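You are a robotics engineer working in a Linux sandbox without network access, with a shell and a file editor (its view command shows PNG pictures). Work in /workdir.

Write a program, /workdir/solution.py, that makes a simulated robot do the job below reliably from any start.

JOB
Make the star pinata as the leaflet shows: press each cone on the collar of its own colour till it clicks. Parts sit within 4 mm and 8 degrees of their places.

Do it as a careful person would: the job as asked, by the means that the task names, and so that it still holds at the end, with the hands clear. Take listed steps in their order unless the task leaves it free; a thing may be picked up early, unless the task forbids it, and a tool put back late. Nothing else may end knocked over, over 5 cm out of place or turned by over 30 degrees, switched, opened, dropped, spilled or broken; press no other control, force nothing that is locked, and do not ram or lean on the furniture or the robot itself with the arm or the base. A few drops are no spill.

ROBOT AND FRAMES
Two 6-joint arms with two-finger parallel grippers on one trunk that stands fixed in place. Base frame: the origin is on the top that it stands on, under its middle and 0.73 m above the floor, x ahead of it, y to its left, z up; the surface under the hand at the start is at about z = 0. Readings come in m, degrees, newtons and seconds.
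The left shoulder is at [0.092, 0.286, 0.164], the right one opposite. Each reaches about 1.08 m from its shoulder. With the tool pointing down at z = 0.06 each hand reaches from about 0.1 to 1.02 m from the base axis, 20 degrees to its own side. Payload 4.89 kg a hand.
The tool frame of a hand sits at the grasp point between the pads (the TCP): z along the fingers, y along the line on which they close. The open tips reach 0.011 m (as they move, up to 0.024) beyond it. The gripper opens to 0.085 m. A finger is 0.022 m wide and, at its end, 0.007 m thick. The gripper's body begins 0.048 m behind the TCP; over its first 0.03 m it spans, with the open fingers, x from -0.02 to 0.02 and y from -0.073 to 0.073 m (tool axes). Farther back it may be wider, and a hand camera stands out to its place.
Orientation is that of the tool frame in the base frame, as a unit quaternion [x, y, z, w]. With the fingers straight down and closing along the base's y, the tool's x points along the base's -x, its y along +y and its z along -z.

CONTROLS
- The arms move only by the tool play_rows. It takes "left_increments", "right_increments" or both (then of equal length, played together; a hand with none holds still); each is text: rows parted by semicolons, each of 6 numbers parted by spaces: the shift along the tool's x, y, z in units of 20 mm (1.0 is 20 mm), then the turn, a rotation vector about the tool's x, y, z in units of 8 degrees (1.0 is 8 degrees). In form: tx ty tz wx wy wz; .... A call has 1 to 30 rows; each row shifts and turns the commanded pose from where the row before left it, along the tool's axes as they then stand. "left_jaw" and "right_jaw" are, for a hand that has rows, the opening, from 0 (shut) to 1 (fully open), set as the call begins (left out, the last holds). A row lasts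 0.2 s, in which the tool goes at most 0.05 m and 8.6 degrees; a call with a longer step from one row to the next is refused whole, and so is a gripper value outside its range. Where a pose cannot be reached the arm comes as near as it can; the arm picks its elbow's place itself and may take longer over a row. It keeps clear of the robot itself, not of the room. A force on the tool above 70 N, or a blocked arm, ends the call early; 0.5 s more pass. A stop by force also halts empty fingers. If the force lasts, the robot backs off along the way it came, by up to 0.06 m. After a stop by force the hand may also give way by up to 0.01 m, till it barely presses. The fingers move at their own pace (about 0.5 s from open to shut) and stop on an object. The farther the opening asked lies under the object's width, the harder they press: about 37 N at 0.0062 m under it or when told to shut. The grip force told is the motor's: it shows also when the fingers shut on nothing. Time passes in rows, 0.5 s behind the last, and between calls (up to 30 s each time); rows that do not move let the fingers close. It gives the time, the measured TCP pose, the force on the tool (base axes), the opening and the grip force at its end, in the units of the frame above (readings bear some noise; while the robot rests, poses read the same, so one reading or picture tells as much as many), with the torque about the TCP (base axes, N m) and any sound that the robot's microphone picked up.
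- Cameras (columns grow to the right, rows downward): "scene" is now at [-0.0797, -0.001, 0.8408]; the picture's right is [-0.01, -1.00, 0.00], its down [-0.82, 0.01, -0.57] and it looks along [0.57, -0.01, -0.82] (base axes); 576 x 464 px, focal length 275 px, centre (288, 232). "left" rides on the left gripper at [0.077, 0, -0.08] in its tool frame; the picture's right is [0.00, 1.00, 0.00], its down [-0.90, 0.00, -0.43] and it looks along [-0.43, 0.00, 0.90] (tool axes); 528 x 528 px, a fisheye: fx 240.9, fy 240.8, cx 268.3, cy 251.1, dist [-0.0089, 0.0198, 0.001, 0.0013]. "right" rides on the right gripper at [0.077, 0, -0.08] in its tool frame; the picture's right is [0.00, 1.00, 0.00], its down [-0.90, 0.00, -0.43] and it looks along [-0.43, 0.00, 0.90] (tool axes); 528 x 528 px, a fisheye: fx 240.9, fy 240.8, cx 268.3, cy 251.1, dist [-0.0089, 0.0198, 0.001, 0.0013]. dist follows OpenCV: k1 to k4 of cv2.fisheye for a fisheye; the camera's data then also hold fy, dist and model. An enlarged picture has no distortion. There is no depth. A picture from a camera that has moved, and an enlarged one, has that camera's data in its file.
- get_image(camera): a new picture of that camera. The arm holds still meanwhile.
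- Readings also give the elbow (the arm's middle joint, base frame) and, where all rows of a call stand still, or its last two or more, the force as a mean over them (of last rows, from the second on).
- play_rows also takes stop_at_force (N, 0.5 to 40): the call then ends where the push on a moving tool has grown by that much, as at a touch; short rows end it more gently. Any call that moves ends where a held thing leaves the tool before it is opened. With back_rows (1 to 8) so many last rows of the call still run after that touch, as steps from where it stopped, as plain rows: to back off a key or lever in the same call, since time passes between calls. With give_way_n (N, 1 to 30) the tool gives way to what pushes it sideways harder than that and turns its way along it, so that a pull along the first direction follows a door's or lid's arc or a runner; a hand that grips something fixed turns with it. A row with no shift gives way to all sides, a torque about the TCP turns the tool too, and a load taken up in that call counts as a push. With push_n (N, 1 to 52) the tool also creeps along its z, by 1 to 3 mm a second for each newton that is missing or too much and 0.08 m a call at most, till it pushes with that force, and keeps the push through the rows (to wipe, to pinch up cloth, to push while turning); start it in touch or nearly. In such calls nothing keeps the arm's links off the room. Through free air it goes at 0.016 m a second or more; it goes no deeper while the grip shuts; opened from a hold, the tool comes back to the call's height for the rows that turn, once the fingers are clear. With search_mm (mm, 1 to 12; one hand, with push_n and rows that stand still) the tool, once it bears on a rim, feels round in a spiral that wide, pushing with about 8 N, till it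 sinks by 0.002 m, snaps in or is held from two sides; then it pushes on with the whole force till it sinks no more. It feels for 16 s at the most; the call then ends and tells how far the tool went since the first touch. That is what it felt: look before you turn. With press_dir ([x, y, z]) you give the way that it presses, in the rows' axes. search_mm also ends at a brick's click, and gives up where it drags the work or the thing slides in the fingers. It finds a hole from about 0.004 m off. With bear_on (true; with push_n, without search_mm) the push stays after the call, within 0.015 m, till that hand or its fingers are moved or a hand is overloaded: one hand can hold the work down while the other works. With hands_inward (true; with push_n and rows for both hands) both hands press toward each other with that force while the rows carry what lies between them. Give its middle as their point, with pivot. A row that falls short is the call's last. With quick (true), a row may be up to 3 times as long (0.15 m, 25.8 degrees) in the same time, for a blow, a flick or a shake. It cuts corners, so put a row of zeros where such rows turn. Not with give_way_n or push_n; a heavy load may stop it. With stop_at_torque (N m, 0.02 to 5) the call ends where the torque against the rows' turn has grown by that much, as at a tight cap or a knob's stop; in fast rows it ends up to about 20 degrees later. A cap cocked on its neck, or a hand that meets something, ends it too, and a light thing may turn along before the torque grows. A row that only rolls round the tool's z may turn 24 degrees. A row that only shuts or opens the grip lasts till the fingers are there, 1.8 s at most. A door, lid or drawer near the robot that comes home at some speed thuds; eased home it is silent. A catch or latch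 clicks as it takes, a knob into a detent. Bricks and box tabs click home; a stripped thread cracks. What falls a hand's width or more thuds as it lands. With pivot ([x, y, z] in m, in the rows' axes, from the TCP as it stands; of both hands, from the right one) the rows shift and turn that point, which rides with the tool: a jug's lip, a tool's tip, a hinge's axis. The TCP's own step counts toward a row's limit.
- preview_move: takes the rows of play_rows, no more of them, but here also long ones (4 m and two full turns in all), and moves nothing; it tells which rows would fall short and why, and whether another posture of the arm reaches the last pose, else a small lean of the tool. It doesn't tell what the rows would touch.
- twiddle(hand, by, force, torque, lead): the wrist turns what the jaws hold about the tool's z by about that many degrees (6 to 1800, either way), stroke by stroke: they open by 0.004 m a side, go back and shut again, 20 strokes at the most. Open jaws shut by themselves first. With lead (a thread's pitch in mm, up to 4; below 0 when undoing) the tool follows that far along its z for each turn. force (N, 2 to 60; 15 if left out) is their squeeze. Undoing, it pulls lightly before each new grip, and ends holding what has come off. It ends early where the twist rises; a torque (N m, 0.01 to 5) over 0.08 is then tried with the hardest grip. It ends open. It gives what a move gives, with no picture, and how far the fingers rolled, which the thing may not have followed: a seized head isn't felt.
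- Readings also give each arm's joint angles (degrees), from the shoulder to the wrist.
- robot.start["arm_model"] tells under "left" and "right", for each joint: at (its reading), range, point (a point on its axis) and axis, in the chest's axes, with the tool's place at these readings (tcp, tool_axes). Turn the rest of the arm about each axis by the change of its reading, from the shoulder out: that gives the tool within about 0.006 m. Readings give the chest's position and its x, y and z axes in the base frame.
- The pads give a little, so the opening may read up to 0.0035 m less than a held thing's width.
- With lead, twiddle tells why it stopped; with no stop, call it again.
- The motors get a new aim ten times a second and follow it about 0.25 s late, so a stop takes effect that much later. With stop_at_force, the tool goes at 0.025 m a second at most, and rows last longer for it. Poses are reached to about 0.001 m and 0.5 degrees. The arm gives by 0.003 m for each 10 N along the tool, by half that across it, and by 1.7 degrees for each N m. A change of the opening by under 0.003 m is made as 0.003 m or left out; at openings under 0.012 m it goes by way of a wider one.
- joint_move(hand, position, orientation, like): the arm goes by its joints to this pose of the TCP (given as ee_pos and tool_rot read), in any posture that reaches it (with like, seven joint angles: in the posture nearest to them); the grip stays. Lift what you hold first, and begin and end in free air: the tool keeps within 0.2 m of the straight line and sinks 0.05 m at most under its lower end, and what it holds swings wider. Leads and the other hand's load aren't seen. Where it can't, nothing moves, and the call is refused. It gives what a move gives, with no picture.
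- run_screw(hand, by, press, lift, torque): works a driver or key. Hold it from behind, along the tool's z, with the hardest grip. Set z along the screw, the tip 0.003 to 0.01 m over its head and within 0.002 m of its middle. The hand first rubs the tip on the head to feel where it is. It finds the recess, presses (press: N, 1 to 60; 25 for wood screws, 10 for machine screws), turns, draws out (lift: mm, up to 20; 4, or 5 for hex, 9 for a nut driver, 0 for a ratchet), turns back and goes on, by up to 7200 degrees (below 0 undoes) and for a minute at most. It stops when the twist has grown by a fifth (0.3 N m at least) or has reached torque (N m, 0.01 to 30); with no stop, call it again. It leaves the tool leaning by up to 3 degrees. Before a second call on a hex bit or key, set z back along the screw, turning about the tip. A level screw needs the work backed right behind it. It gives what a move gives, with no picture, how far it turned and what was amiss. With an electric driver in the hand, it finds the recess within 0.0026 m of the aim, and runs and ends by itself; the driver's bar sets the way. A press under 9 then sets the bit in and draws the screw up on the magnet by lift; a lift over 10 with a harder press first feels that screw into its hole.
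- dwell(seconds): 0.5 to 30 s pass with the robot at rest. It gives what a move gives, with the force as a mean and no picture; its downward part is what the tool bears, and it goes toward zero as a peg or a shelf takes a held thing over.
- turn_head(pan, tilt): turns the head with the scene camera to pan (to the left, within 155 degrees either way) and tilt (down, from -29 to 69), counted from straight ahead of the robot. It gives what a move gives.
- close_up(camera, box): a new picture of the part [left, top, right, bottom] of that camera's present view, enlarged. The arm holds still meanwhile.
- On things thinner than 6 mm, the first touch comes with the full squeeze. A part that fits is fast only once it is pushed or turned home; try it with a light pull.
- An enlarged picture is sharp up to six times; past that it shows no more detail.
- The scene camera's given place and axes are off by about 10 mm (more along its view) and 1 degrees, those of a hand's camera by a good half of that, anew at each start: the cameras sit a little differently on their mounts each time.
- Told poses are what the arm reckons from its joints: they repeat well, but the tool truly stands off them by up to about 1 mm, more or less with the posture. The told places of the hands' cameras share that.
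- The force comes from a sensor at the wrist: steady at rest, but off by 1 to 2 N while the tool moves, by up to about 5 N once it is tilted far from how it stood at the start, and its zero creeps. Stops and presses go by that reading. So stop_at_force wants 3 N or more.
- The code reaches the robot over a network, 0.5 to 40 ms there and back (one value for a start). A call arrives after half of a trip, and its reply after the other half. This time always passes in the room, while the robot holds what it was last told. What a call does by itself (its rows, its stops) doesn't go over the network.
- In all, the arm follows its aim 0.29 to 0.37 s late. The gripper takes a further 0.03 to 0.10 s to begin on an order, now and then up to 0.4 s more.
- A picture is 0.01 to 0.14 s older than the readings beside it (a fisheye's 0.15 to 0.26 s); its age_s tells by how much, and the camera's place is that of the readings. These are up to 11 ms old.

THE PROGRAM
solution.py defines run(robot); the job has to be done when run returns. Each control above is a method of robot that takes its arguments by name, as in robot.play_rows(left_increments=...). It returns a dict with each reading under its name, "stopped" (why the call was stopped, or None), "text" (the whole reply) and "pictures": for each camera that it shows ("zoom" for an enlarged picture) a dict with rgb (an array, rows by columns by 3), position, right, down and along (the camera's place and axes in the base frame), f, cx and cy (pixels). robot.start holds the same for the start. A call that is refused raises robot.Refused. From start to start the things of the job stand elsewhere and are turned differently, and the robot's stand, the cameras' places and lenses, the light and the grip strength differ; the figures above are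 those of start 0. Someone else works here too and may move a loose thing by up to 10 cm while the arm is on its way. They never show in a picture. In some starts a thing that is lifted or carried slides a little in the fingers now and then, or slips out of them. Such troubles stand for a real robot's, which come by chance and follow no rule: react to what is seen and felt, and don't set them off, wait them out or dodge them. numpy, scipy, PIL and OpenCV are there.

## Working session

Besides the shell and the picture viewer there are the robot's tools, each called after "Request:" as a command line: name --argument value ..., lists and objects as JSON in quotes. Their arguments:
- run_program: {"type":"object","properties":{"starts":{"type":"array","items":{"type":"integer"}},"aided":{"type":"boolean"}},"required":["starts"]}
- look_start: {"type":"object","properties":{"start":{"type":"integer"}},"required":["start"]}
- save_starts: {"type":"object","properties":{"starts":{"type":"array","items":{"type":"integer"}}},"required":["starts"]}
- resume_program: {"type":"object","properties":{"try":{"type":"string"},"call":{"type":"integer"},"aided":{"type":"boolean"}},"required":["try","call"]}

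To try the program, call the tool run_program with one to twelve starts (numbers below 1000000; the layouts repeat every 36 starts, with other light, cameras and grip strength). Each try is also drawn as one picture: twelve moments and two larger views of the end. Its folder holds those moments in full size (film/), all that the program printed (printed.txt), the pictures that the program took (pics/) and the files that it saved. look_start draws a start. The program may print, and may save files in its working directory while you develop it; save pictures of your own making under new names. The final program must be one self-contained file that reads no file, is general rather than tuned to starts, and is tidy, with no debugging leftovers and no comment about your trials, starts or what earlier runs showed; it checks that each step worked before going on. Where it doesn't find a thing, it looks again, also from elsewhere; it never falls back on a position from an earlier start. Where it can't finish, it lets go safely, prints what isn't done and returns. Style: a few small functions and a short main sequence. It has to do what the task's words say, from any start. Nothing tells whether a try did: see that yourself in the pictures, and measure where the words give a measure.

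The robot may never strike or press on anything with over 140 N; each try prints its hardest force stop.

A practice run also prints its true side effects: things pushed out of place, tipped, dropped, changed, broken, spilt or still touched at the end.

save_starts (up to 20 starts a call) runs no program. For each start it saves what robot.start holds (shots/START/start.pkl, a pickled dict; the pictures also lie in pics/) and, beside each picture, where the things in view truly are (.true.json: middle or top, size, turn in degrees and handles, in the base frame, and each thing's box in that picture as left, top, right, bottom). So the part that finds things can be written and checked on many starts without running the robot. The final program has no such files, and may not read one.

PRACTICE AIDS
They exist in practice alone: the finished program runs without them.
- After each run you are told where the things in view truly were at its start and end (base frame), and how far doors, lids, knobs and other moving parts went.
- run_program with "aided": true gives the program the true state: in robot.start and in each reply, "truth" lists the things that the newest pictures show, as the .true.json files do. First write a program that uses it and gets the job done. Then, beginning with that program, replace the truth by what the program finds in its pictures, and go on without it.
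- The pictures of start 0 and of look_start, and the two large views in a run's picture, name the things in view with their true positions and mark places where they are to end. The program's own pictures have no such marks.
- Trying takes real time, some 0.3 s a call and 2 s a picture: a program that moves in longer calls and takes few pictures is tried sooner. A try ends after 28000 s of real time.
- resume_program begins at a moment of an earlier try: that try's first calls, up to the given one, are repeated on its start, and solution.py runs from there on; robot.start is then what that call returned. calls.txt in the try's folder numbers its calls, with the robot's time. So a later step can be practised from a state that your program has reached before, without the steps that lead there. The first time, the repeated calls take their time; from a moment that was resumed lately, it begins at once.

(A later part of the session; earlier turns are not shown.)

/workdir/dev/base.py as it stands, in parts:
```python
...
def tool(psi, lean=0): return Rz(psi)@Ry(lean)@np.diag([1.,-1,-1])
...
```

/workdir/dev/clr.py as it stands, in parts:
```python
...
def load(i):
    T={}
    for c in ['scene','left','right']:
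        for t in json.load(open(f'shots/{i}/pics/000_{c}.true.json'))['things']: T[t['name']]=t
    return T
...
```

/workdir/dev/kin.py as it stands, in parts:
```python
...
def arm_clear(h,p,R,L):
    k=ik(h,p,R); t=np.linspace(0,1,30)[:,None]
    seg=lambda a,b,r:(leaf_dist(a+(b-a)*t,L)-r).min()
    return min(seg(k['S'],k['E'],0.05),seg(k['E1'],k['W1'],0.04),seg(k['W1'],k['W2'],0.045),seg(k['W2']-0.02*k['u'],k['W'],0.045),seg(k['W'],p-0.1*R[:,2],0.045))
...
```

View /workdir/m.png

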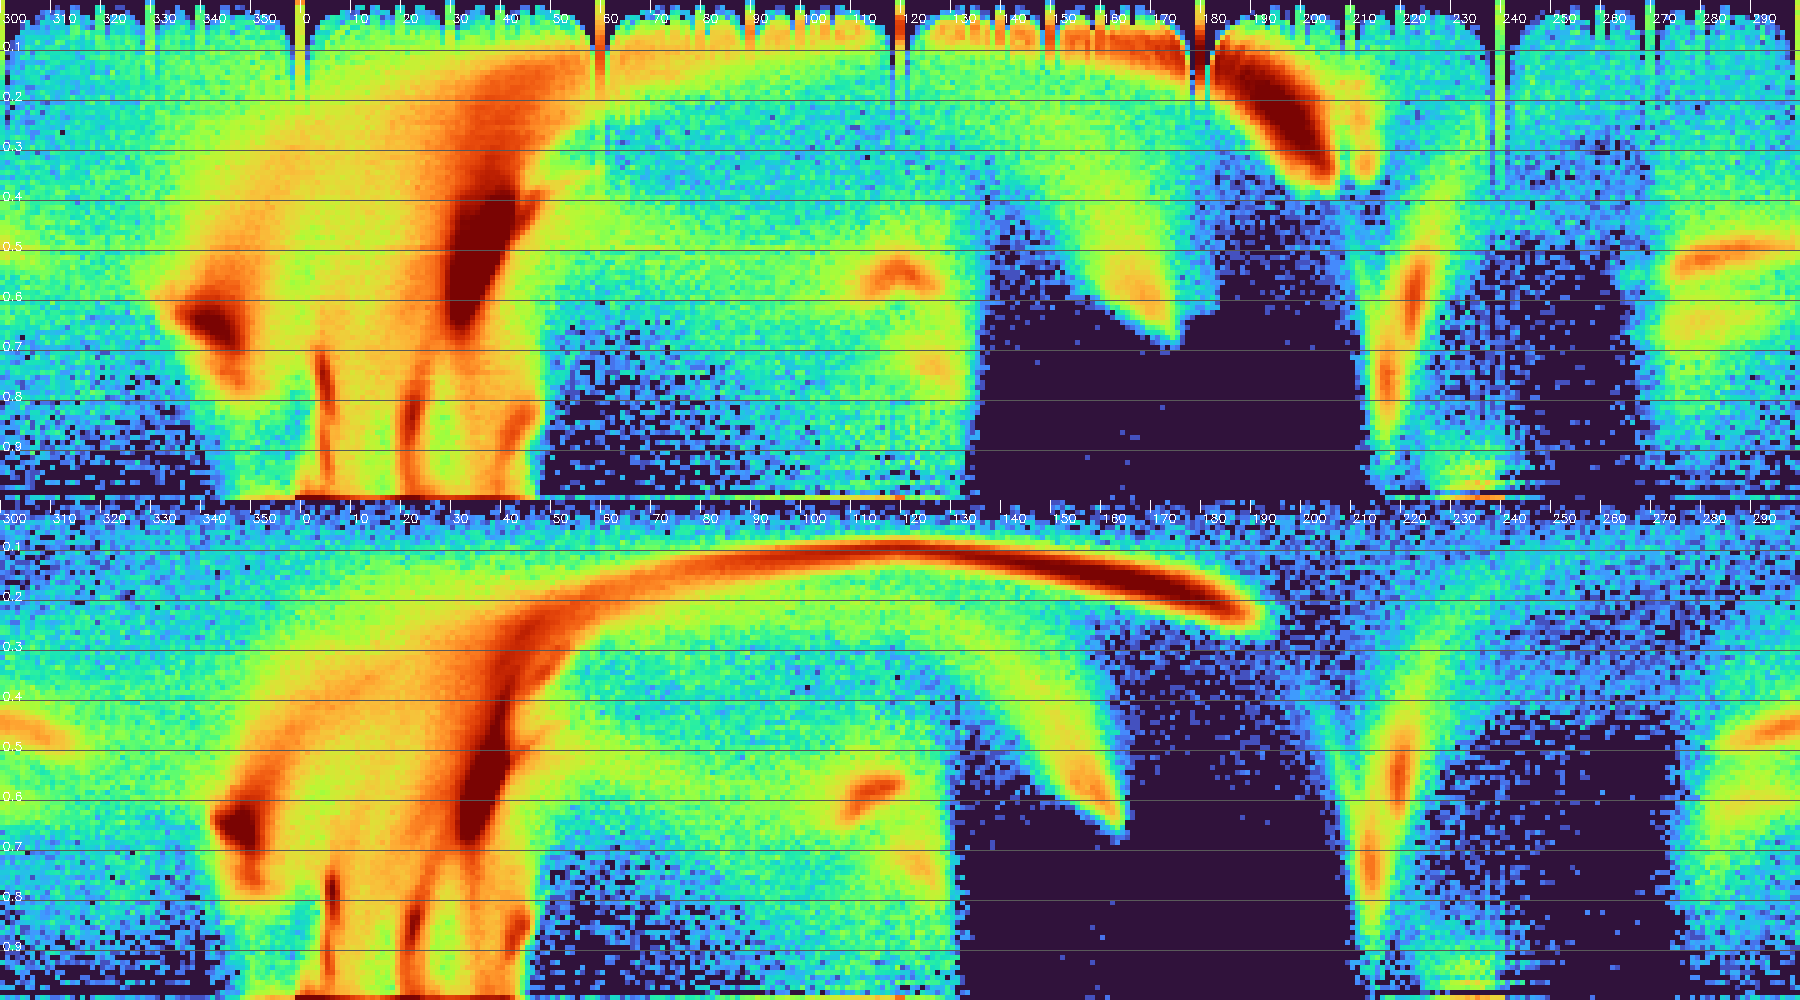

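```bash
cd /workdir; ls; ls dev runs; cat dev/base.py; cat dev/kin.py
```

```text
dev
m.png
m2.png
m_scene.png
pics
runs
shots
solution.py
start0
dev:
base.py
clr.py
col.py
e1.py
e2.py
e3.py
e4.py
e5.py
geo1.py
geo2.py
kin.py
leaf.py
mont.py
x26.npy

runs:
002_start1
004_start0
005_start26
006_start26
007_start26
008_start26
009_start26
010_start26
011_start26
012_start1
import numpy as np, cv2
from scipy.spatial.transform import Rotation as Rot
from PIL import Image

class Bot:
    def __init__(s, robot):
        s.r = robot; s.last = robot.start
    def pose(s, h):
        return np.array(s.last[h+'_ee_pos']), Rot.from_quat(s.last[h+'_tool_rot']).as_matrix()
    def call(s, name, **k):
        o = getattr(s.r, name)(**k)
        if 'left_ee_pos' in o or 'right_ee_pos' in o:
            s.last = {**s.last, **o}
        return o
    def rows(s, h, p, R, step=0.04, turn=8, n=None):
        p0, R0 = s.pose(h)
        w = Rot.from_matrix(R0.T @ R).as_rotvec()
        n = n or int(max(1, np.ceil(np.linalg.norm(p-p0)/step), np.ceil(np.degrees(np.linalg.norm(w))/turn)))
        out = []
        for i in range(n):
            Ri = R0 @ Rot.from_rotvec(w*i/n).as_matrix()
            out.append(np.r_[Ri.T @ (p-p0)/n/0.02, np.degrees(w)/n/8])
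        return out
    def move(s, h, p, R=None, jaw=None, step=0.04, turn=8, **k):
        p = np.array(p, float)
        if R is None: R = s.pose(h)[1]
        rows = s.rows(h, p, R, step, turn)
        for i in range(0, len(rows), 30):
            a = {h+'_increments': txt(rows[i:i+30])}
            if jaw is not None: a[h+'_jaw'] = jaw
            o = s.call('play_rows', **a, **k)
            if o['stopped']: break
        return o
    def jaw(s, h, w):
        return s.call('play_rows', **{h+'_increments': '0 0 0 0 0 0', h+'_jaw': w})

def txt(rows):
    return '; '.join(' '.join('%.5f' % v for v in r) for r in rows)
def Rz(a): return Rot.from_euler('z', a, degrees=True).as_matrix()
def Ry(a): return Rot.from_euler('y', a, degrees=True).as_matrix()
def Rx(a): return Rot.from_euler('x', a, degrees=True).as_matrix()
DOWN = np.diag([-1., 1, -1])
def tool(psi, lean=0): return Rz(psi)@Ry(lean)@np.diag([1.,-1,-1])
def U(a): return np.array([np.cos(np.radians(a)), np.sin(np.radians(a)), 0])
CAM=np.array([0.077,0,-0.08])
def project(pic,P):
    d=np.atleast_2d(P)-pic['position']; c=d@np.array([pic['right'],pic['down'],pic['along']]).T
    if pic.get('model')=='fisheye':
        r=np.hypot(c[:,0],c[:,1]); th=np.arctan2(r,c[:,2]); k=pic['dist']
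        td=th*(1+k[0]*th**2+k[1]*th**4+k[2]*th**6+k[3]*th**8)
        return np.array([pic['cx'],pic['cy']])+(td/np.maximum(r,1e-9))[:,None]*c[:,:2]*[pic['f'],pic['fy']]
    return np.array([pic['cx'],pic['cy']])+pic['f']*c[:,:2]/c[:,2:]
def zoom(b,h,P,rad):
    pic=dict(b.r.start['pictures'][h])
    if h!='scene':
        p,R=b.pose(h); p0=np.array(b.r.start[h+'_ee_pos']); R0=Rot.from_quat(b.r.start[h+'_tool_rot']).as_matrix()
        T=R@R0.T; pic['position']=p+T@(pic['position']-p0)
        for k in ['right','down','along']: pic[k]=T@pic[k]
    c=project(pic,P)[0]; hh=pic['f']*rad/np.linalg.norm(np.array(P)-pic['position'])
    H,W=pic['rgb'].shape[:2]
    return b.r.close_up(camera=h,box=[int(max(0,c[0]-hh)),int(max(0,c[1]-hh)),int(min(W,c[0]+hh)),int(min(H,c[1]+hh))])['pictures']['zoom']
def truth(b):
    T={}
    for t in b.r.start.get('truth',[]): T[t['name']]=t
    return T
def brief(o,h,tag=''):
    print(tag,o['t'],h,o[h+'_ee_pos'],o[h+'_tool_rot'],'F',o[h+'_force'],'M',o[h+'_moment'],'w',o[h+'_gripper_width'],o[h+'_gripper_force'],o['stopped'],{k:v for k,v in o.items() if not any(k.startswith(x) for x in ['left_','right_','chest','head','t','pictures','stopped']) and 'allow' not in k})
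def angles(b,h):
    p,R=b.pose(h)
    y=R[:,1]; psi=np.degrees(np.arctan2(y[0],-y[1]))
    base=np.array([0.06,0.42 if h=='left' else -0.42]); th=np.degrees(np.arctan2(*(p[:2]-base)[::-1]))
    psi=(psi-th)%360+th
    x=Rz(-psi)@R[:,0]
    return psi,np.degrees(np.arctan2(-x[2],x[0]))
def go(b,h,p,psi=None,lean=None,jaw=None,step=0.04,**k):
    p=np.array(p,float); p0,R0=b.pose(h); a0,l0=angles(b,h)
    psi=a0 if psi is None else psi; lean=l0 if lean is None else lean
    n=int(max(1,np.ceil(np.linalg.norm(p-p0)/step),np.ceil(np.hypot(psi-a0,lean-l0)/7.5)))
    rows=[]; pp,RR=p0,R0
    for i in range(1,n+1):
        t=i/n; pi=p0+(p-p0)*t; Ri=tool(a0+(psi-a0)*t,l0+(lean-l0)*t)
        rows.append(np.r_[RR.T@(pi-pp)/0.02, np.degrees(Rot.from_matrix(RR.T@Ri).as_rotvec())/8]); pp,RR=pi,Ri
    for i in range(0,n,30):
        a={h+'_increments':txt(rows[i:i+30])}
        if jaw is not None: a[h+'_jaw']=jaw
        o=b.call('play_rows',**a,**k)
        if o['stopped']: break
    return o
import numpy as np, json, sys
sys.path.insert(0,'dev')
from base import *
def ik(h,p,R):
    sg=1 if h=='left' else -1
    B=np.array([0.06,0.42*sg,0.164]); a=R[:,2]; W=p-0.242*a; d=W-B
    th=np.arctan2(d[1],d[0])+sg*np.arcsin(min(1,0.134/np.hypot(d[0],d[1])))
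    out=np.array([np.cos(th),np.sin(th),0]); n=sg*np.array([np.sin(th),-np.cos(th),0])
    u=sg*np.cross(n,a); u/=np.linalg.norm(u)
    W2=W-0.1*u; r,z=(W2-B)@out,W2[2]-B[2]; D=np.hypot(r,z)
    A=np.arccos(np.clip((0.425**2+D*D-0.392**2)/(2*0.425*D),-1,1)); e=np.arctan2(z,r)+A
    q3=180-np.degrees(np.arccos(np.clip((0.425**2+0.392**2-D*D)/(2*0.425*0.392),-1,1)))
    S=B+0.138*n; E=S+0.425*(out*np.cos(e)+[0,0,np.sin(e)])
    q2=90-np.degrees(e)
    q7=sg*np.degrees(np.arctan2(R[:,1]@u,-R[:,0]@u))
    pitch=np.degrees(np.arctan2(u[2],u@out))
    return dict(q=np.round([-sg*np.degrees(th),q2,q3,q2+q3+pitch,np.degrees(np.arccos(a@n)),q7],1),S=S,E=E,W=W,W2=W2,W1=W2-0.127*n,E1=E-0.131*n,D=D,u=u,n=n)
def leaf_dist(P,L):
    q=(P-[L[0],L[1],0])@Rz(L[2])-[0.0965,0,0]
    al=q@[-0.5,0,0.866]; no=q@[0.866,0,0.5]
    return np.sqrt(np.maximum(np.abs(al-0.151)-0.151,0)**2+np.maximum(np.abs(q[:,1])-0.21,0)**2+np.maximum(np.abs(no+0.003)-0.003,0)**2)
def arm_clear(h,p,R,L):
    k=ik(h,p,R); t=np.linspace(0,1,30)[:,None]
    seg=lambda a,b,r:(leaf_dist(a+(b-a)*t,L)-r).min()
    return min(seg(k['S'],k['E'],0.05),seg(k['E1'],k['W1'],0.04),seg(k['W1'],k['W2'],0.045),seg(k['W2']-0.02*k['u'],k['W'],0.045),seg(k['W'],p-0.1*R[:,2],0.045))
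if __name__=='__main__':
    for h,p,q,J in [('left',[0.6233,0.4143,0.321],[0,1,0,0],[-13.2,7.6,85.7,93.2,90,-13.2]),('right',[0.601,-0.2154,0.3035],[0,1,0.001,-0.001],[7.3,9.8,85.6,95.3,89.9,7.3]),
      ('right',[0.4996,-0.1501,0.2697],[-0.001,0.905,-0.001,-0.425],[12.0,30.1,64.5,44.9,80.9,7.7]),('right',[0.592,-0.0567,0.2129],[0.965,0.192,0.087,-0.156],'q7 limit')]:
        print(ik(h,np.array(p),Rot.from_quat(q).as_matrix())['q'],J)
    L=(0.2,-0.002,2)
    for p,psi in [([0.5911,-0.027,0.3027],100),([0.6194,0.0086,0.3021],180),([0.5859,0.0423,0.3033],270)]:
        print(psi,arm_clear('right',np.array(p),tool(psi,-25.5),L),arm_clear('right',np.array(p),tool(psi,-25.5),(0.193,0.021,2)))
    p0,p1=np.array([0.6194,0.0086,0.3021]),np.array([0.5859,0.0423,0.3033])
    for t in np.linspace(0,1,6):
        R=tool(180+90*t,-25.5);p=p0+(p1-p0)*t; print(t,arm_clear('right',p,R,L),arm_clear('right',p,R,(0.193,0.021,2)),ik('right',p,R)['q'])
```

```bash
cd /workdir; cat dev/clr.py; cat dev/geo1.py; cat dev/mont.py; cat solution.py | head -150
```

```text
import sys; sys.path.insert(0,'dev')
from kin import *
def load(i):
    T={}
    for c in ['scene','left','right']:
        for t in json.load(open(f'shots/{i}/pics/000_{c}.true.json'))['things']: T[t['name']]=t
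    return T
def pose(psi,lean,roll): return Rz(psi)@Rx(roll)@Ry(lean)@np.diag([1.,-1,-1])
if __name__=='__main__':
  for i in range(36):
    T=load(i)
    if 'pinata leaflet' not in T: continue
    l=T['pinata leaflet']; L=(l['centre'][0],l['centre'][1],l['yaw']-90)
    c=(np.array(T['red cone']['centre'])+T['orange cone']['centre'])/2
    out=[]
    for h,sg in [('left',1),('right',-1)]:
        far=c+[0.09,sg*0.2825,0]
        s=h+' pick'
        for lean in [0,10]:
          s+=' L%d:'%lean+','.join('%3.0f'%(1000*arm_clear(h,far,pose(sg*90,lean,-sg*r),L)) for r in [0,20,35])
        for dx in [0.045,-0.03]:
          ball=c+[dx,0,0.031]; s+=' |'
          for a in [30,60,90]:
            s+=' %d:'%a+','.join('%3.0f'%(1000*arm_clear(h,ball+U(sg*a)*0.17,pose(sg*a,5,-sg*r),L)) for r in [0,25])
        out.append(s)
    if min(int(v) for o in out for w in o.replace('|',' ').replace(':',': ').replace(',',' ').split() if (v:=w).lstrip('-').isdigit())<25:
        print(i,L,c[:2].round(3)); [print('   ',o) for o in out]
import pickle, numpy as np, cv2, sys
sys.path.insert(0,'dev')
from base import *
from scipy.optimize import least_squares
log=pickle.load(open('runs/007_start26/geo.pkl','rb'))
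H={'red':(0,8),'yellow':(45,7),'blue':(222,18),'orange':(19,7),'green':(120,25),'purple':(280,22)}
names=['red','yellow','blue','orange','green','purple']
def mask(rgb,n):
    hsv=cv2.cvtColor(cv2.GaussianBlur(rgb,(0,0),1).astype(np.float32)/255,cv2.COLOR_RGB2HSV)
    h,w=H[n]; s={'yellow':0.8,'orange':0.7,'red':0.6}.get(n,0.35)
    m=(np.abs((hsv[...,0]-h+180)%360-180)<w)&(hsv[...,1]>s)
    return cv2.morphologyEx(m.astype(np.uint8),cv2.MORPH_OPEN,np.ones((3,3)))
def cam(pic,e):
    A=np.array([pic['right'],pic['down'],pic['along']]).T
    A2=A@Rot.from_rotvec(e[3:6]).as_matrix(); q=dict(pic); q['position']=pic['position']+A@e[:3]
    q['right'],q['down'],q['along']=A2.T; return q
t=np.linspace(0,2*np.pi,48,endpoint=False)
def ring(c,a,r):
    u=np.cross(a,[0.1,0.2,1.0]); u/=np.linalg.norm(u); v=np.cross(a,u)
    return c+r*(np.cos(t)[:,None]*u+np.sin(t)[:,None]*v)
D=np.array([[np.cos(a),np.sin(a)] for a in np.linspace(0,2*np.pi,180,endpoint=False)])
def sd(P,Q): return (P@D.T-(Q@D.T).max(0)).max(1)
def collar(x,k):
    a=U(x[9]+60*k); c=x[6:9]
    return np.r_[ring(c+a*x[10],a,x[11]),ring(c+a*0.080,a,x[12])], c,a
x=np.r_[np.zeros(6),0.585,0.008,0.068,-22,0.105,0.017,0.023]
for it,gate in enumerate([25,14,8,4,3]):
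    obs=[]
    for i,(pose,pic) in enumerate(log[:7]):
        for k,n in enumerate(names):
            cs,_=cv2.findContours(mask(pic['rgb'],n),cv2.RETR_EXTERNAL,cv2.CHAIN_APPROX_NONE)
            Q,c,a=collar(x,k); q=cam(pic,x)
            if (q['position']-c)@a<-0.03: continue
            mid=project(q,c+a*0.095)[0]
            cs=[C for C in cs if len(C)>100 and cv2.pointPolygonTest(C,tuple(mid),True)>-10]
            if not cs: continue
            P=cs[0][::3,0].astype(float)
            P2=P+0.5*(P-P.mean(0))/np.linalg.norm(P-P.mean(0),axis=1)[:,None]
            base=project(q,np.r_[ring(c+a*0.084,a,0.03),ring(c+a*0.06,a,0.03)])
            tip=project(q,ring(c+a*x[10],a,x[11]))
            keep=(np.abs(sd(P2,project(q,Q)))<gate)&((sd(P2,base)>0)|(np.abs(sd(P2,tip))<gate))
            obs.append((pic,k,P2[keep]))
    f=lambda x: np.r_[np.concatenate([sd(P,project(cam(pic,x),collar(x,k)[0])) for pic,k,P in obs]),x[:3]/0.005,x[3:6]/0.01]
    r=least_squares(f,x,loss='soft_l1',x_scale=[.001]*3+[.002]*3+[.001]*3+[.5]+[.001]*3); x=r.x
    print(np.round(x,4),len(r.fun),np.median(np.abs(r.fun)))
np.save('dev/x26.npy',x)
ims=[]
for pose,pic in log[:7]:
    im=pic['rgb'].copy(); q=cam(pic,x)
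    for k in range(6):
        for p in project(q,collar(x,k)[0]): cv2.circle(im,tuple(np.round(p).astype(int)),1,(255,255,255),-1)
    ims.append(im)
Image.fromarray(np.vstack([np.hstack(ims[1:4]),np.hstack(ims[4:7])])).save('m.png')
import sys
from PIL import Image, ImageDraw
out, cols, size = sys.argv[1], int(sys.argv[2]), int(sys.argv[3])
fs = sys.argv[4:]
rows = (len(fs)+cols-1)//cols
W = Image.new('RGB', (cols*size, rows*size))
for i,f in enumerate(fs):
    m = Image.open(f).convert('RGB'); s = size/max(m.size)
    m = m.resize((int(m.size[0]*s), int(m.size[1]*s)), Image.LANCZOS)
    ImageDraw.Draw(m).text((3,3), f.split('/')[-1], fill=(255,255,0))
    W.paste(m, (size*(i%cols), size*(i//cols)))
W.save(out)
import numpy as np, cv2
from scipy.spatial.transform import Rotation as Rot
from PIL import Image

class Bot:
    def __init__(s, robot):
        s.r = robot; s.last = robot.start
    def pose(s, h):
        return np.array(s.last[h+'_ee_pos']), Rot.from_quat(s.last[h+'_tool_rot']).as_matrix()
    def call(s, name, **k):
        o = getattr(s.r, name)(**k)
        if 'left_ee_pos' in o or 'right_ee_pos' in o:
            s.last = {**s.last, **o}
        return o
    def rows(s, h, p, R, step=0.04, turn=8, n=None):
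        p0, R0 = s.pose(h)
        w = Rot.from_matrix(R0.T @ R).as_rotvec()
        n = n or int(max(1, np.ceil(np.linalg.norm(p-p0)/step), np.ceil(np.degrees(np.linalg.norm(w))/turn)))
        out = []
        for i in range(n):
            Ri = R0 @ Rot.from_rotvec(w*i/n).as_matrix()
            out.append(np.r_[Ri.T @ (p-p0)/n/0.02, np.degrees(w)/n/8])
        return out
    def move(s, h, p, R=None, jaw=None, step=0.04, turn=8, **k):
        p = np.array(p, float)
        if R is None: R = s.pose(h)[1]
        rows = s.rows(h, p, R, step, turn)
        for i in range(0, len(rows), 30):
            a = {h+'_increments': txt(rows[i:i+30])}
            if jaw is not None: a[h+'_jaw'] = jaw
            o = s.call('play_rows', **a, **k)
            if o['stopped']: break
        return o
    def jaw(s, h, w):
        return s.call('play_rows', **{h+'_increments': '0 0 0 0 0 0', h+'_jaw': w})

def txt(rows):
    return '; '.join(' '.join('%.5f' % v for v in r) for r in rows)
def Rz(a): return Rot.from_euler('z', a, degrees=True).as_matrix()
def Ry(a): return Rot.from_euler('y', a, degrees=True).as_matrix()
def Rx(a): return Rot.from_euler('x', a, degrees=True).as_matrix()
DOWN = np.diag([-1., 1, -1])
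def tool(psi, lean=0): return Rz(psi)@Ry(lean)@np.diag([1.,-1,-1])
def U(a): return np.array([np.cos(np.radians(a)), np.sin(np.radians(a)), 0])
CAM=np.array([0.077,0,-0.08])
def project(pic,P):
    d=np.atleast_2d(P)-pic['position']; c=d@np.array([pic['right'],pic['down'],pic['along']]).T
    if pic.get('model')=='fisheye':
        r=np.hypot(c[:,0],c[:,1]); th=np.arctan2(r,c[:,2]); k=pic['dist']
        td=th*(1+k[0]*th**2+k[1]*th**4+k[2]*th**6+k[3]*th**8)
        return np.array([pic['cx'],pic['cy']])+(td/np.maximum(r,1e-9))[:,None]*c[:,:2]*[pic['f'],pic['fy']]
    return np.array([pic['cx'],pic['cy']])+pic['f']*c[:,:2]/c[:,2:]
def zoom(b,h,P,rad):
    pic=dict(b.r.start['pictures'][h])
    if h!='scene':
        p,R=b.pose(h); p0=np.array(b.r.start[h+'_ee_pos']); R0=Rot.from_quat(b.r.start[h+'_tool_rot']).as_matrix()
        T=R@R0.T; pic['position']=p+T@(pic['position']-p0)
        for k in ['right','down','along']: pic[k]=T@pic[k]
    c=project(pic,P)[0]; hh=pic['f']*rad/np.linalg.norm(np.array(P)-pic['position'])
    H,W=pic['rgb'].shape[:2]
    return b.r.close_up(camera=h,box=[int(max(0,c[0]-hh)),int(max(0,c[1]-hh)),int(min(W,c[0]+hh)),int(min(H,c[1]+hh))])['pictures']['zoom']
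def truth(b):
    T={}
    for t in b.r.start.get('truth',[]): T[t['name']]=t
    return T
def brief(o,h,tag=''):
    print(tag,o['t'],h,o[h+'_ee_pos'],o[h+'_tool_rot'],'F',o[h+'_force'],'M',o[h+'_moment'],'w',o[h+'_gripper_width'],o[h+'_gripper_force'],o['stopped'],{k:v for k,v in o.items() if not any(k.startswith(x) for x in ['left_','right_','chest','head','t','pictures','stopped']) and 'allow' not in k})
def angles(b,h):
    p,R=b.pose(h)
    y=R[:,1]; psi=np.degrees(np.arctan2(y[0],-y[1]))
    base=np.array([0.06,0.42 if h=='left' else -0.42]); th=np.degrees(np.arctan2(*(p[:2]-base)[::-1]))
    psi=(psi-th)%360+th
    x=Rz(-psi)@R[:,0]
    return psi,np.degrees(np.arctan2(-x[2],x[0]))
def go(b,h,p,psi=None,lean=None,jaw=None,step=0.04,**k):
    p=np.array(p,float); p0,R0=b.pose(h); a0,l0=angles(b,h)
    psi=a0 if psi is None else psi; lean=l0 if lean is None else lean
    n=int(max(1,np.ceil(np.linalg.norm(p-p0)/step),np.ceil(np.hypot(psi-a0,lean-l0)/7.5)))
    rows=[]; pp,RR=p0,R0
    for i in range(1,n+1):
        t=i/n; pi=p0+(p-p0)*t; Ri=tool(a0+(psi-a0)*t,l0+(lean-l0)*t)
        rows.append(np.r_[RR.T@(pi-pp)/0.02, np.degrees(Rot.from_matrix(RR.T@Ri).as_rotvec())/8]); pp,RR=pi,Ri
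    for i in range(0,n,30):
        a={h+'_increments':txt(rows[i:i+30])}
        if jaw is not None: a[h+'_jaw']=jaw
        o=b.call('play_rows',**a,**k)
        if o['stopped']: break
    return o
def ik(h,p,R):
    sg=1 if h=='left' else -1
    B=np.array([0.06,0.42*sg,0.164]); a=R[:,2]; W=p-0.242*a; d=W-B
    th=np.arctan2(d[1],d[0])+sg*np.arcsin(min(1,0.134/np.hypot(d[0],d[1])))
    out=np.array([np.cos(th),np.sin(th),0]); n=sg*np.array([np.sin(th),-np.cos(th),0])
    u=sg*np.cross(n,a); u/=np.linalg.norm(u)
    W2=W-0.1*u; r,z=(W2-B)@out,W2[2]-B[2]; D=np.hypot(r,z)
    A=np.arccos(np.clip((0.425**2+D*D-0.392**2)/(2*0.425*D),-1,1)); e=np.arctan2(z,r)+A
    q3=180-np.degrees(np.arccos(np.clip((0.425**2+0.392**2-D*D)/(2*0.425*0.392),-1,1)))
    S=B+0.138*n; E=S+0.425*(out*np.cos(e)+[0,0,np.sin(e)])
    q2=90-np.degrees(e)
    q7=sg*np.degrees(np.arctan2(R[:,1]@u,-R[:,0]@u))
    pitch=np.degrees(np.arctan2(u[2],u@out))
    return dict(q=np.round([-sg*np.degrees(th),q2,q3,q2+q3+pitch,np.degrees(np.arccos(a@n)),q7],1),S=S,E=E,W=W,W2=W2,W1=W2-0.127*n,E1=E-0.131*n,D=D,u=u,n=n)
def leaf_dist(P,L):
    q=(P-[L[0],L[1],0])@Rz(L[2])-[0.0965,0,0]
    al=q@[-0.5,0,0.866]; no=q@[0.866,0,0.5]
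    return np.sqrt(np.maximum(np.abs(al-0.151)-0.151,0)**2+np.maximum(np.abs(q[:,1])-0.21,0)**2+np.maximum(np.abs(no+0.003)-0.003,0)**2)
def arm_clear(h,p,R,L):
    k=ik(h,p,R); t=np.linspace(0,1,30)[:,None]
    seg=lambda a,b,r:(leaf_dist(a+(b-a)*t,L)-r).min()
    return min(seg(k['S'],k['E'],0.05),seg(k['E1'],k['W1'],0.04),seg(k['W1'],k['W2'],0.045),seg(k['W2']-0.02*k['u'],k['W'],0.045),seg(k['W'],p-0.1*R[:,2],0.045))

def run(robot):
    b=Bot(robot); T=truth(b)
    L=(0.221,0.118,4)
    go(b,'left',[0.42,0.335,0.12],90,0)
    for x in np.arange(0.46,0.70,0.02):
        o=go(b,'left',[x,0.335,0.10],90,0,step=0.01)
        t={t['name']:t for t in robot.get_image(camera='scene')['truth']}.get('pinata leaflet')
        print(round(x,3),round(arm_clear('left',*b.pose('left'),L),4),o['left_joint angles'][:2],o.get('hardest press of base, trunk or arm so far'),o['stopped'],t and (t['centre'],t['yaw'],t['tilt']))
    zoom(b,'scene',[0.15,0.25,0.2],0.2)
    go(b,'right',[0.5,-0.05,0.3],270,30)
    zoom(b,'right',[0.17,0.2,0.2],0.25)
```

View /workdir/start0/pics/000_scene.png

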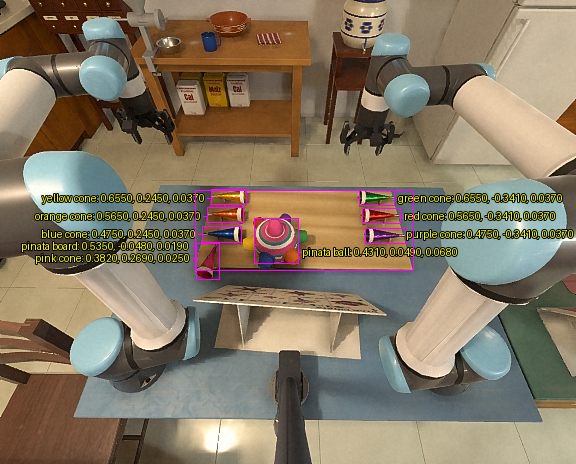

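```bash
cd /workdir; python3 -c "
import pickle
s=pickle.load(open('shots/0/start.pkl','rb'))
print(s.keys())
for h in ['left']:
    m=s['arm_model'][h]
    print(m)
print({k:(v if k!='rgb' else v.shape) for k,v in s['pictures']['left'].items()})
print({k:(v if k!='rgb' else v.shape) for k,v in s['pictures']['scene'].items()})
"
cat > dev/clr2.py <<'E'
import sys; sys.path.insert(0,'dev')
from clr import *
for i in range(36):
    T=load(i)
    if 'pinata leaflet' not in T: print(i,'no leaflet'); continue
    l=T['pinata leaflet']; L=(l['centre'][0],l['centre'][1],l['yaw']-90)
    c=np.array(T['pinata board']['centre']); c[2]=0.037
    s='%2d L %.3f %.3f %3.0f B %.3f %.3f'%(i,*L,*c[:2])
    for h,sg in [('left',1),('right',-1)]:
        s+=' |'+h[0]
        for dx in [0.03,0.12]:
            far=c+[dx,sg*0.2825,0]
            s+=' '+','.join('%3.0f'%(1000*arm_clear(h,far,tool(-sg*90,-le),L)) for le in [30,45])
        ball=c+[0.075,0,0.031]
        s+=' hold '+','.join('%3.0f'%(1000*arm_clear(h,ball+[0,sg*0.098,0],tool(-sg*90,-le),L)) for le in [30,45])
        s+=' top %3.0f'%(1000*arm_clear(h,ball+[0,0,0.085],tool(180,0),L))
    print(s)
E
python3 dev/clr2.py
```

```text
dict_keys(['stopped', 'text', 't', 'left_ee_pos', 'left_tool_rot', 'left_force', 'left_moment', 'left_gripper_width', 'left_gripper_force', 'left_joint angles', 'left_elbow', 'right_ee_pos', 'right_tool_rot', 'right_force', 'right_moment', 'right_gripper_width', 'right_gripper_force', 'right_joint angles', 'right_elbow', 'chest position', 'chest axes', 'head pan, tilt', 'pictures', 'arm_model'])
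{'at': [-13.2, 7.56, 0.0, 85.67, 93.2, 89.99, -13.18], 'range': [[-170.0, 170.0], [-95.0, 112.0], [0.0, 0.0], [2.0, 164.0], [-66.0, 273.0], [-170.0, 170.0], [-175.0, 175.0]], 'point': [[0.06, 0.42, 0.0], [0.0915, 0.2856, 0.0], [0.0915, 0.2856, 0.0], [0.116, 0.426, 0.4213], [0.497, 0.5153, 0.3993], [0.526, 0.3917, 0.3993], [0.6234, 0.4145, 0.2992]], 'axis': [[0.0, 0.0, -1.0], [-0.2284, 0.9736, 0.0], [0.0, 0.0, 0.0], [-0.2284, 0.9736, 0.0], [0.2284, -0.9736, 0.0], [0.9736, 0.2284, -0.0005], [0.0004, 0.0004, 1.0]], 'slides': [False, False, False, False, False, False, False], 'tcp': [0.6233, 0.4144, 0.1572], 'tool_axes': [[-1.0, -0.0003, 0.0004], [-0.0003, 1.0, -0.0004], [-0.0004, -0.0004, -1.0]]}
{'position': array([0.546 , 0.4141, 0.4016]), 'right': array([-1.9e-03,  1.0e+00, -9.0e-04]), 'down': array([0.9027, 0.0021, 0.4302]), 'along': array([ 0.4302,  0.    , -0.9027]), 'f': 240.9, 'cx': 268.3, 'cy': 251.1, 'fy': 240.8, 'dist': array([-0.0089,  0.0198,  0.001 ,  0.0013]), 'model': 'fisheye', 'age_s': 0.194, 'rgb': (528, 528, 3)}
{'position': array([-0.0797, -0.001 ,  0.8408]), 'right': array([-0.0132, -0.9999,  0.    ]), 'down': array([-0.8223,  0.0109, -0.569 ]), 'along': array([ 0.5689, -0.0075, -0.8224]), 'f': 275.3, 'cx': 288.0, 'cy': 232.0, 'age_s': 0.046, 'rgb': (464, 576, 3)}
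0 no leaflet
 1 L 0.221 0.118   4 B 0.535 0.052 |l -39,-50 -46,-49 hold  -3,-20 top  41 |r 152,154 149,153 hold 142,139 top 135
 2 L 0.215 0.119   3 B 0.535 0.052 |l -41,-49 -48,-47 hold  -6,-22 top  38 |r 151,154 148,153 hold 140,139 top 132
 3 L 0.164 -0.059   2 B 0.535 -0.048 |l  88, 91  88, 91 hold  75, 77 top  66 |r -23,-17 -23,-18 hold -33,-36 top   6
 4 L 0.212 0.022  -2 B 0.535 0.052 |l  21, 27  19, 26 hold  22, 15 top  55 |r  57, 60  54, 60 hold  51, 47 top  57
5 no leaflet
 6 L 0.203 0.110  -8 B 0.535 0.052 |l -18,-33 -31,-43 hold  11, -4 top  53 |r 147,149 146,148 hold 133,135 top 121
 7 L 0.186 0.003  -9 B 0.535 0.052 |l  34, 41  33, 40 hold  32, 27 top  60 |r  39, 41  38, 41 hold  28, 30 top  25
 8 L 0.199 0.030  12 B 0.535 0.052 |l  15, 17  14, 16 hold   7,  9 top  14 |r  71, 69  63, 65 hold  70, 62 top  82
9 no leafletTraceback (most recent call last):
  File "/workdir/dev/clr2.py", line 7, in <module>
    c=np.array(T['pinata board']['centre']); c[2]=0.037
               ~^^^^^^^^^^^^^^^^
KeyError: 'pinata board'
```

```bash
cd /workdir; python3 dev/mont.py m.png 3 576 shots/{1,3,12,14,27,33}/pics/000_scene.png
```

```text
(no output)
```

View /workdir/m.png

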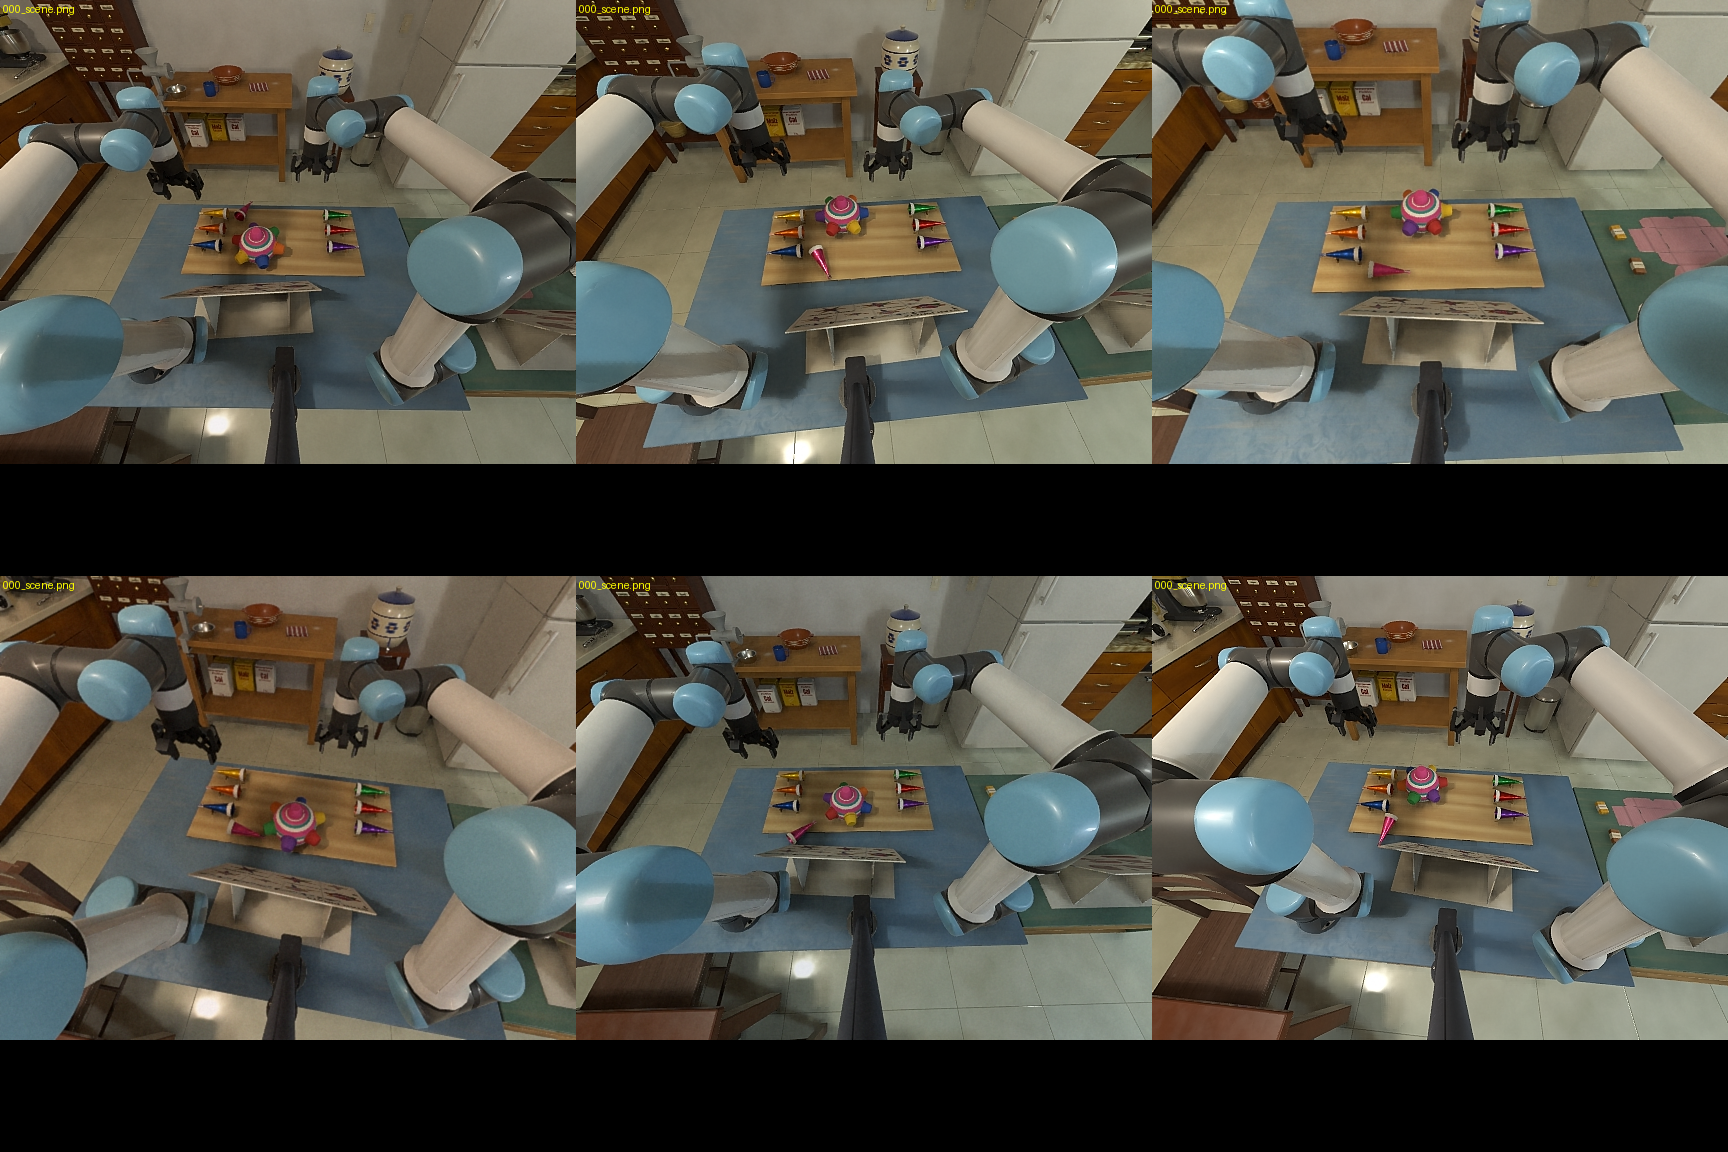

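```bash
cd /workdir; ls runs/007_start26/pics runs/008_start26/pics | grep png | tr '\n' ' '; python3 dev/mont.py m.png 3 528 $(ls runs/007_start26/pics/*zoom*.png runs/007_start26/pics/*close*.png 2>/dev/null | tail -9)
```

```text
000_left.png 000_right.png 000_scene.png 002_zoom.png 005_zoom.png 007_zoom.png 009_zoom.png 012_zoom.png 014_zoom.png 018_zoom.png 019_zoom.png 020_zoom.png 023_zoom.png 026_zoom.png 028_zoom.png 030_zoom.png 000_left.png 000_right.png 000_scene.png 004_zoom.png 006_zoom.png 008_left.png 012_left.png 014_left.png 015_zoom.png 021_right.png 025_left.png 026_zoom.png 028_zoom.png 046_zoom.png 051_zoom.png 052_scene.png 
```

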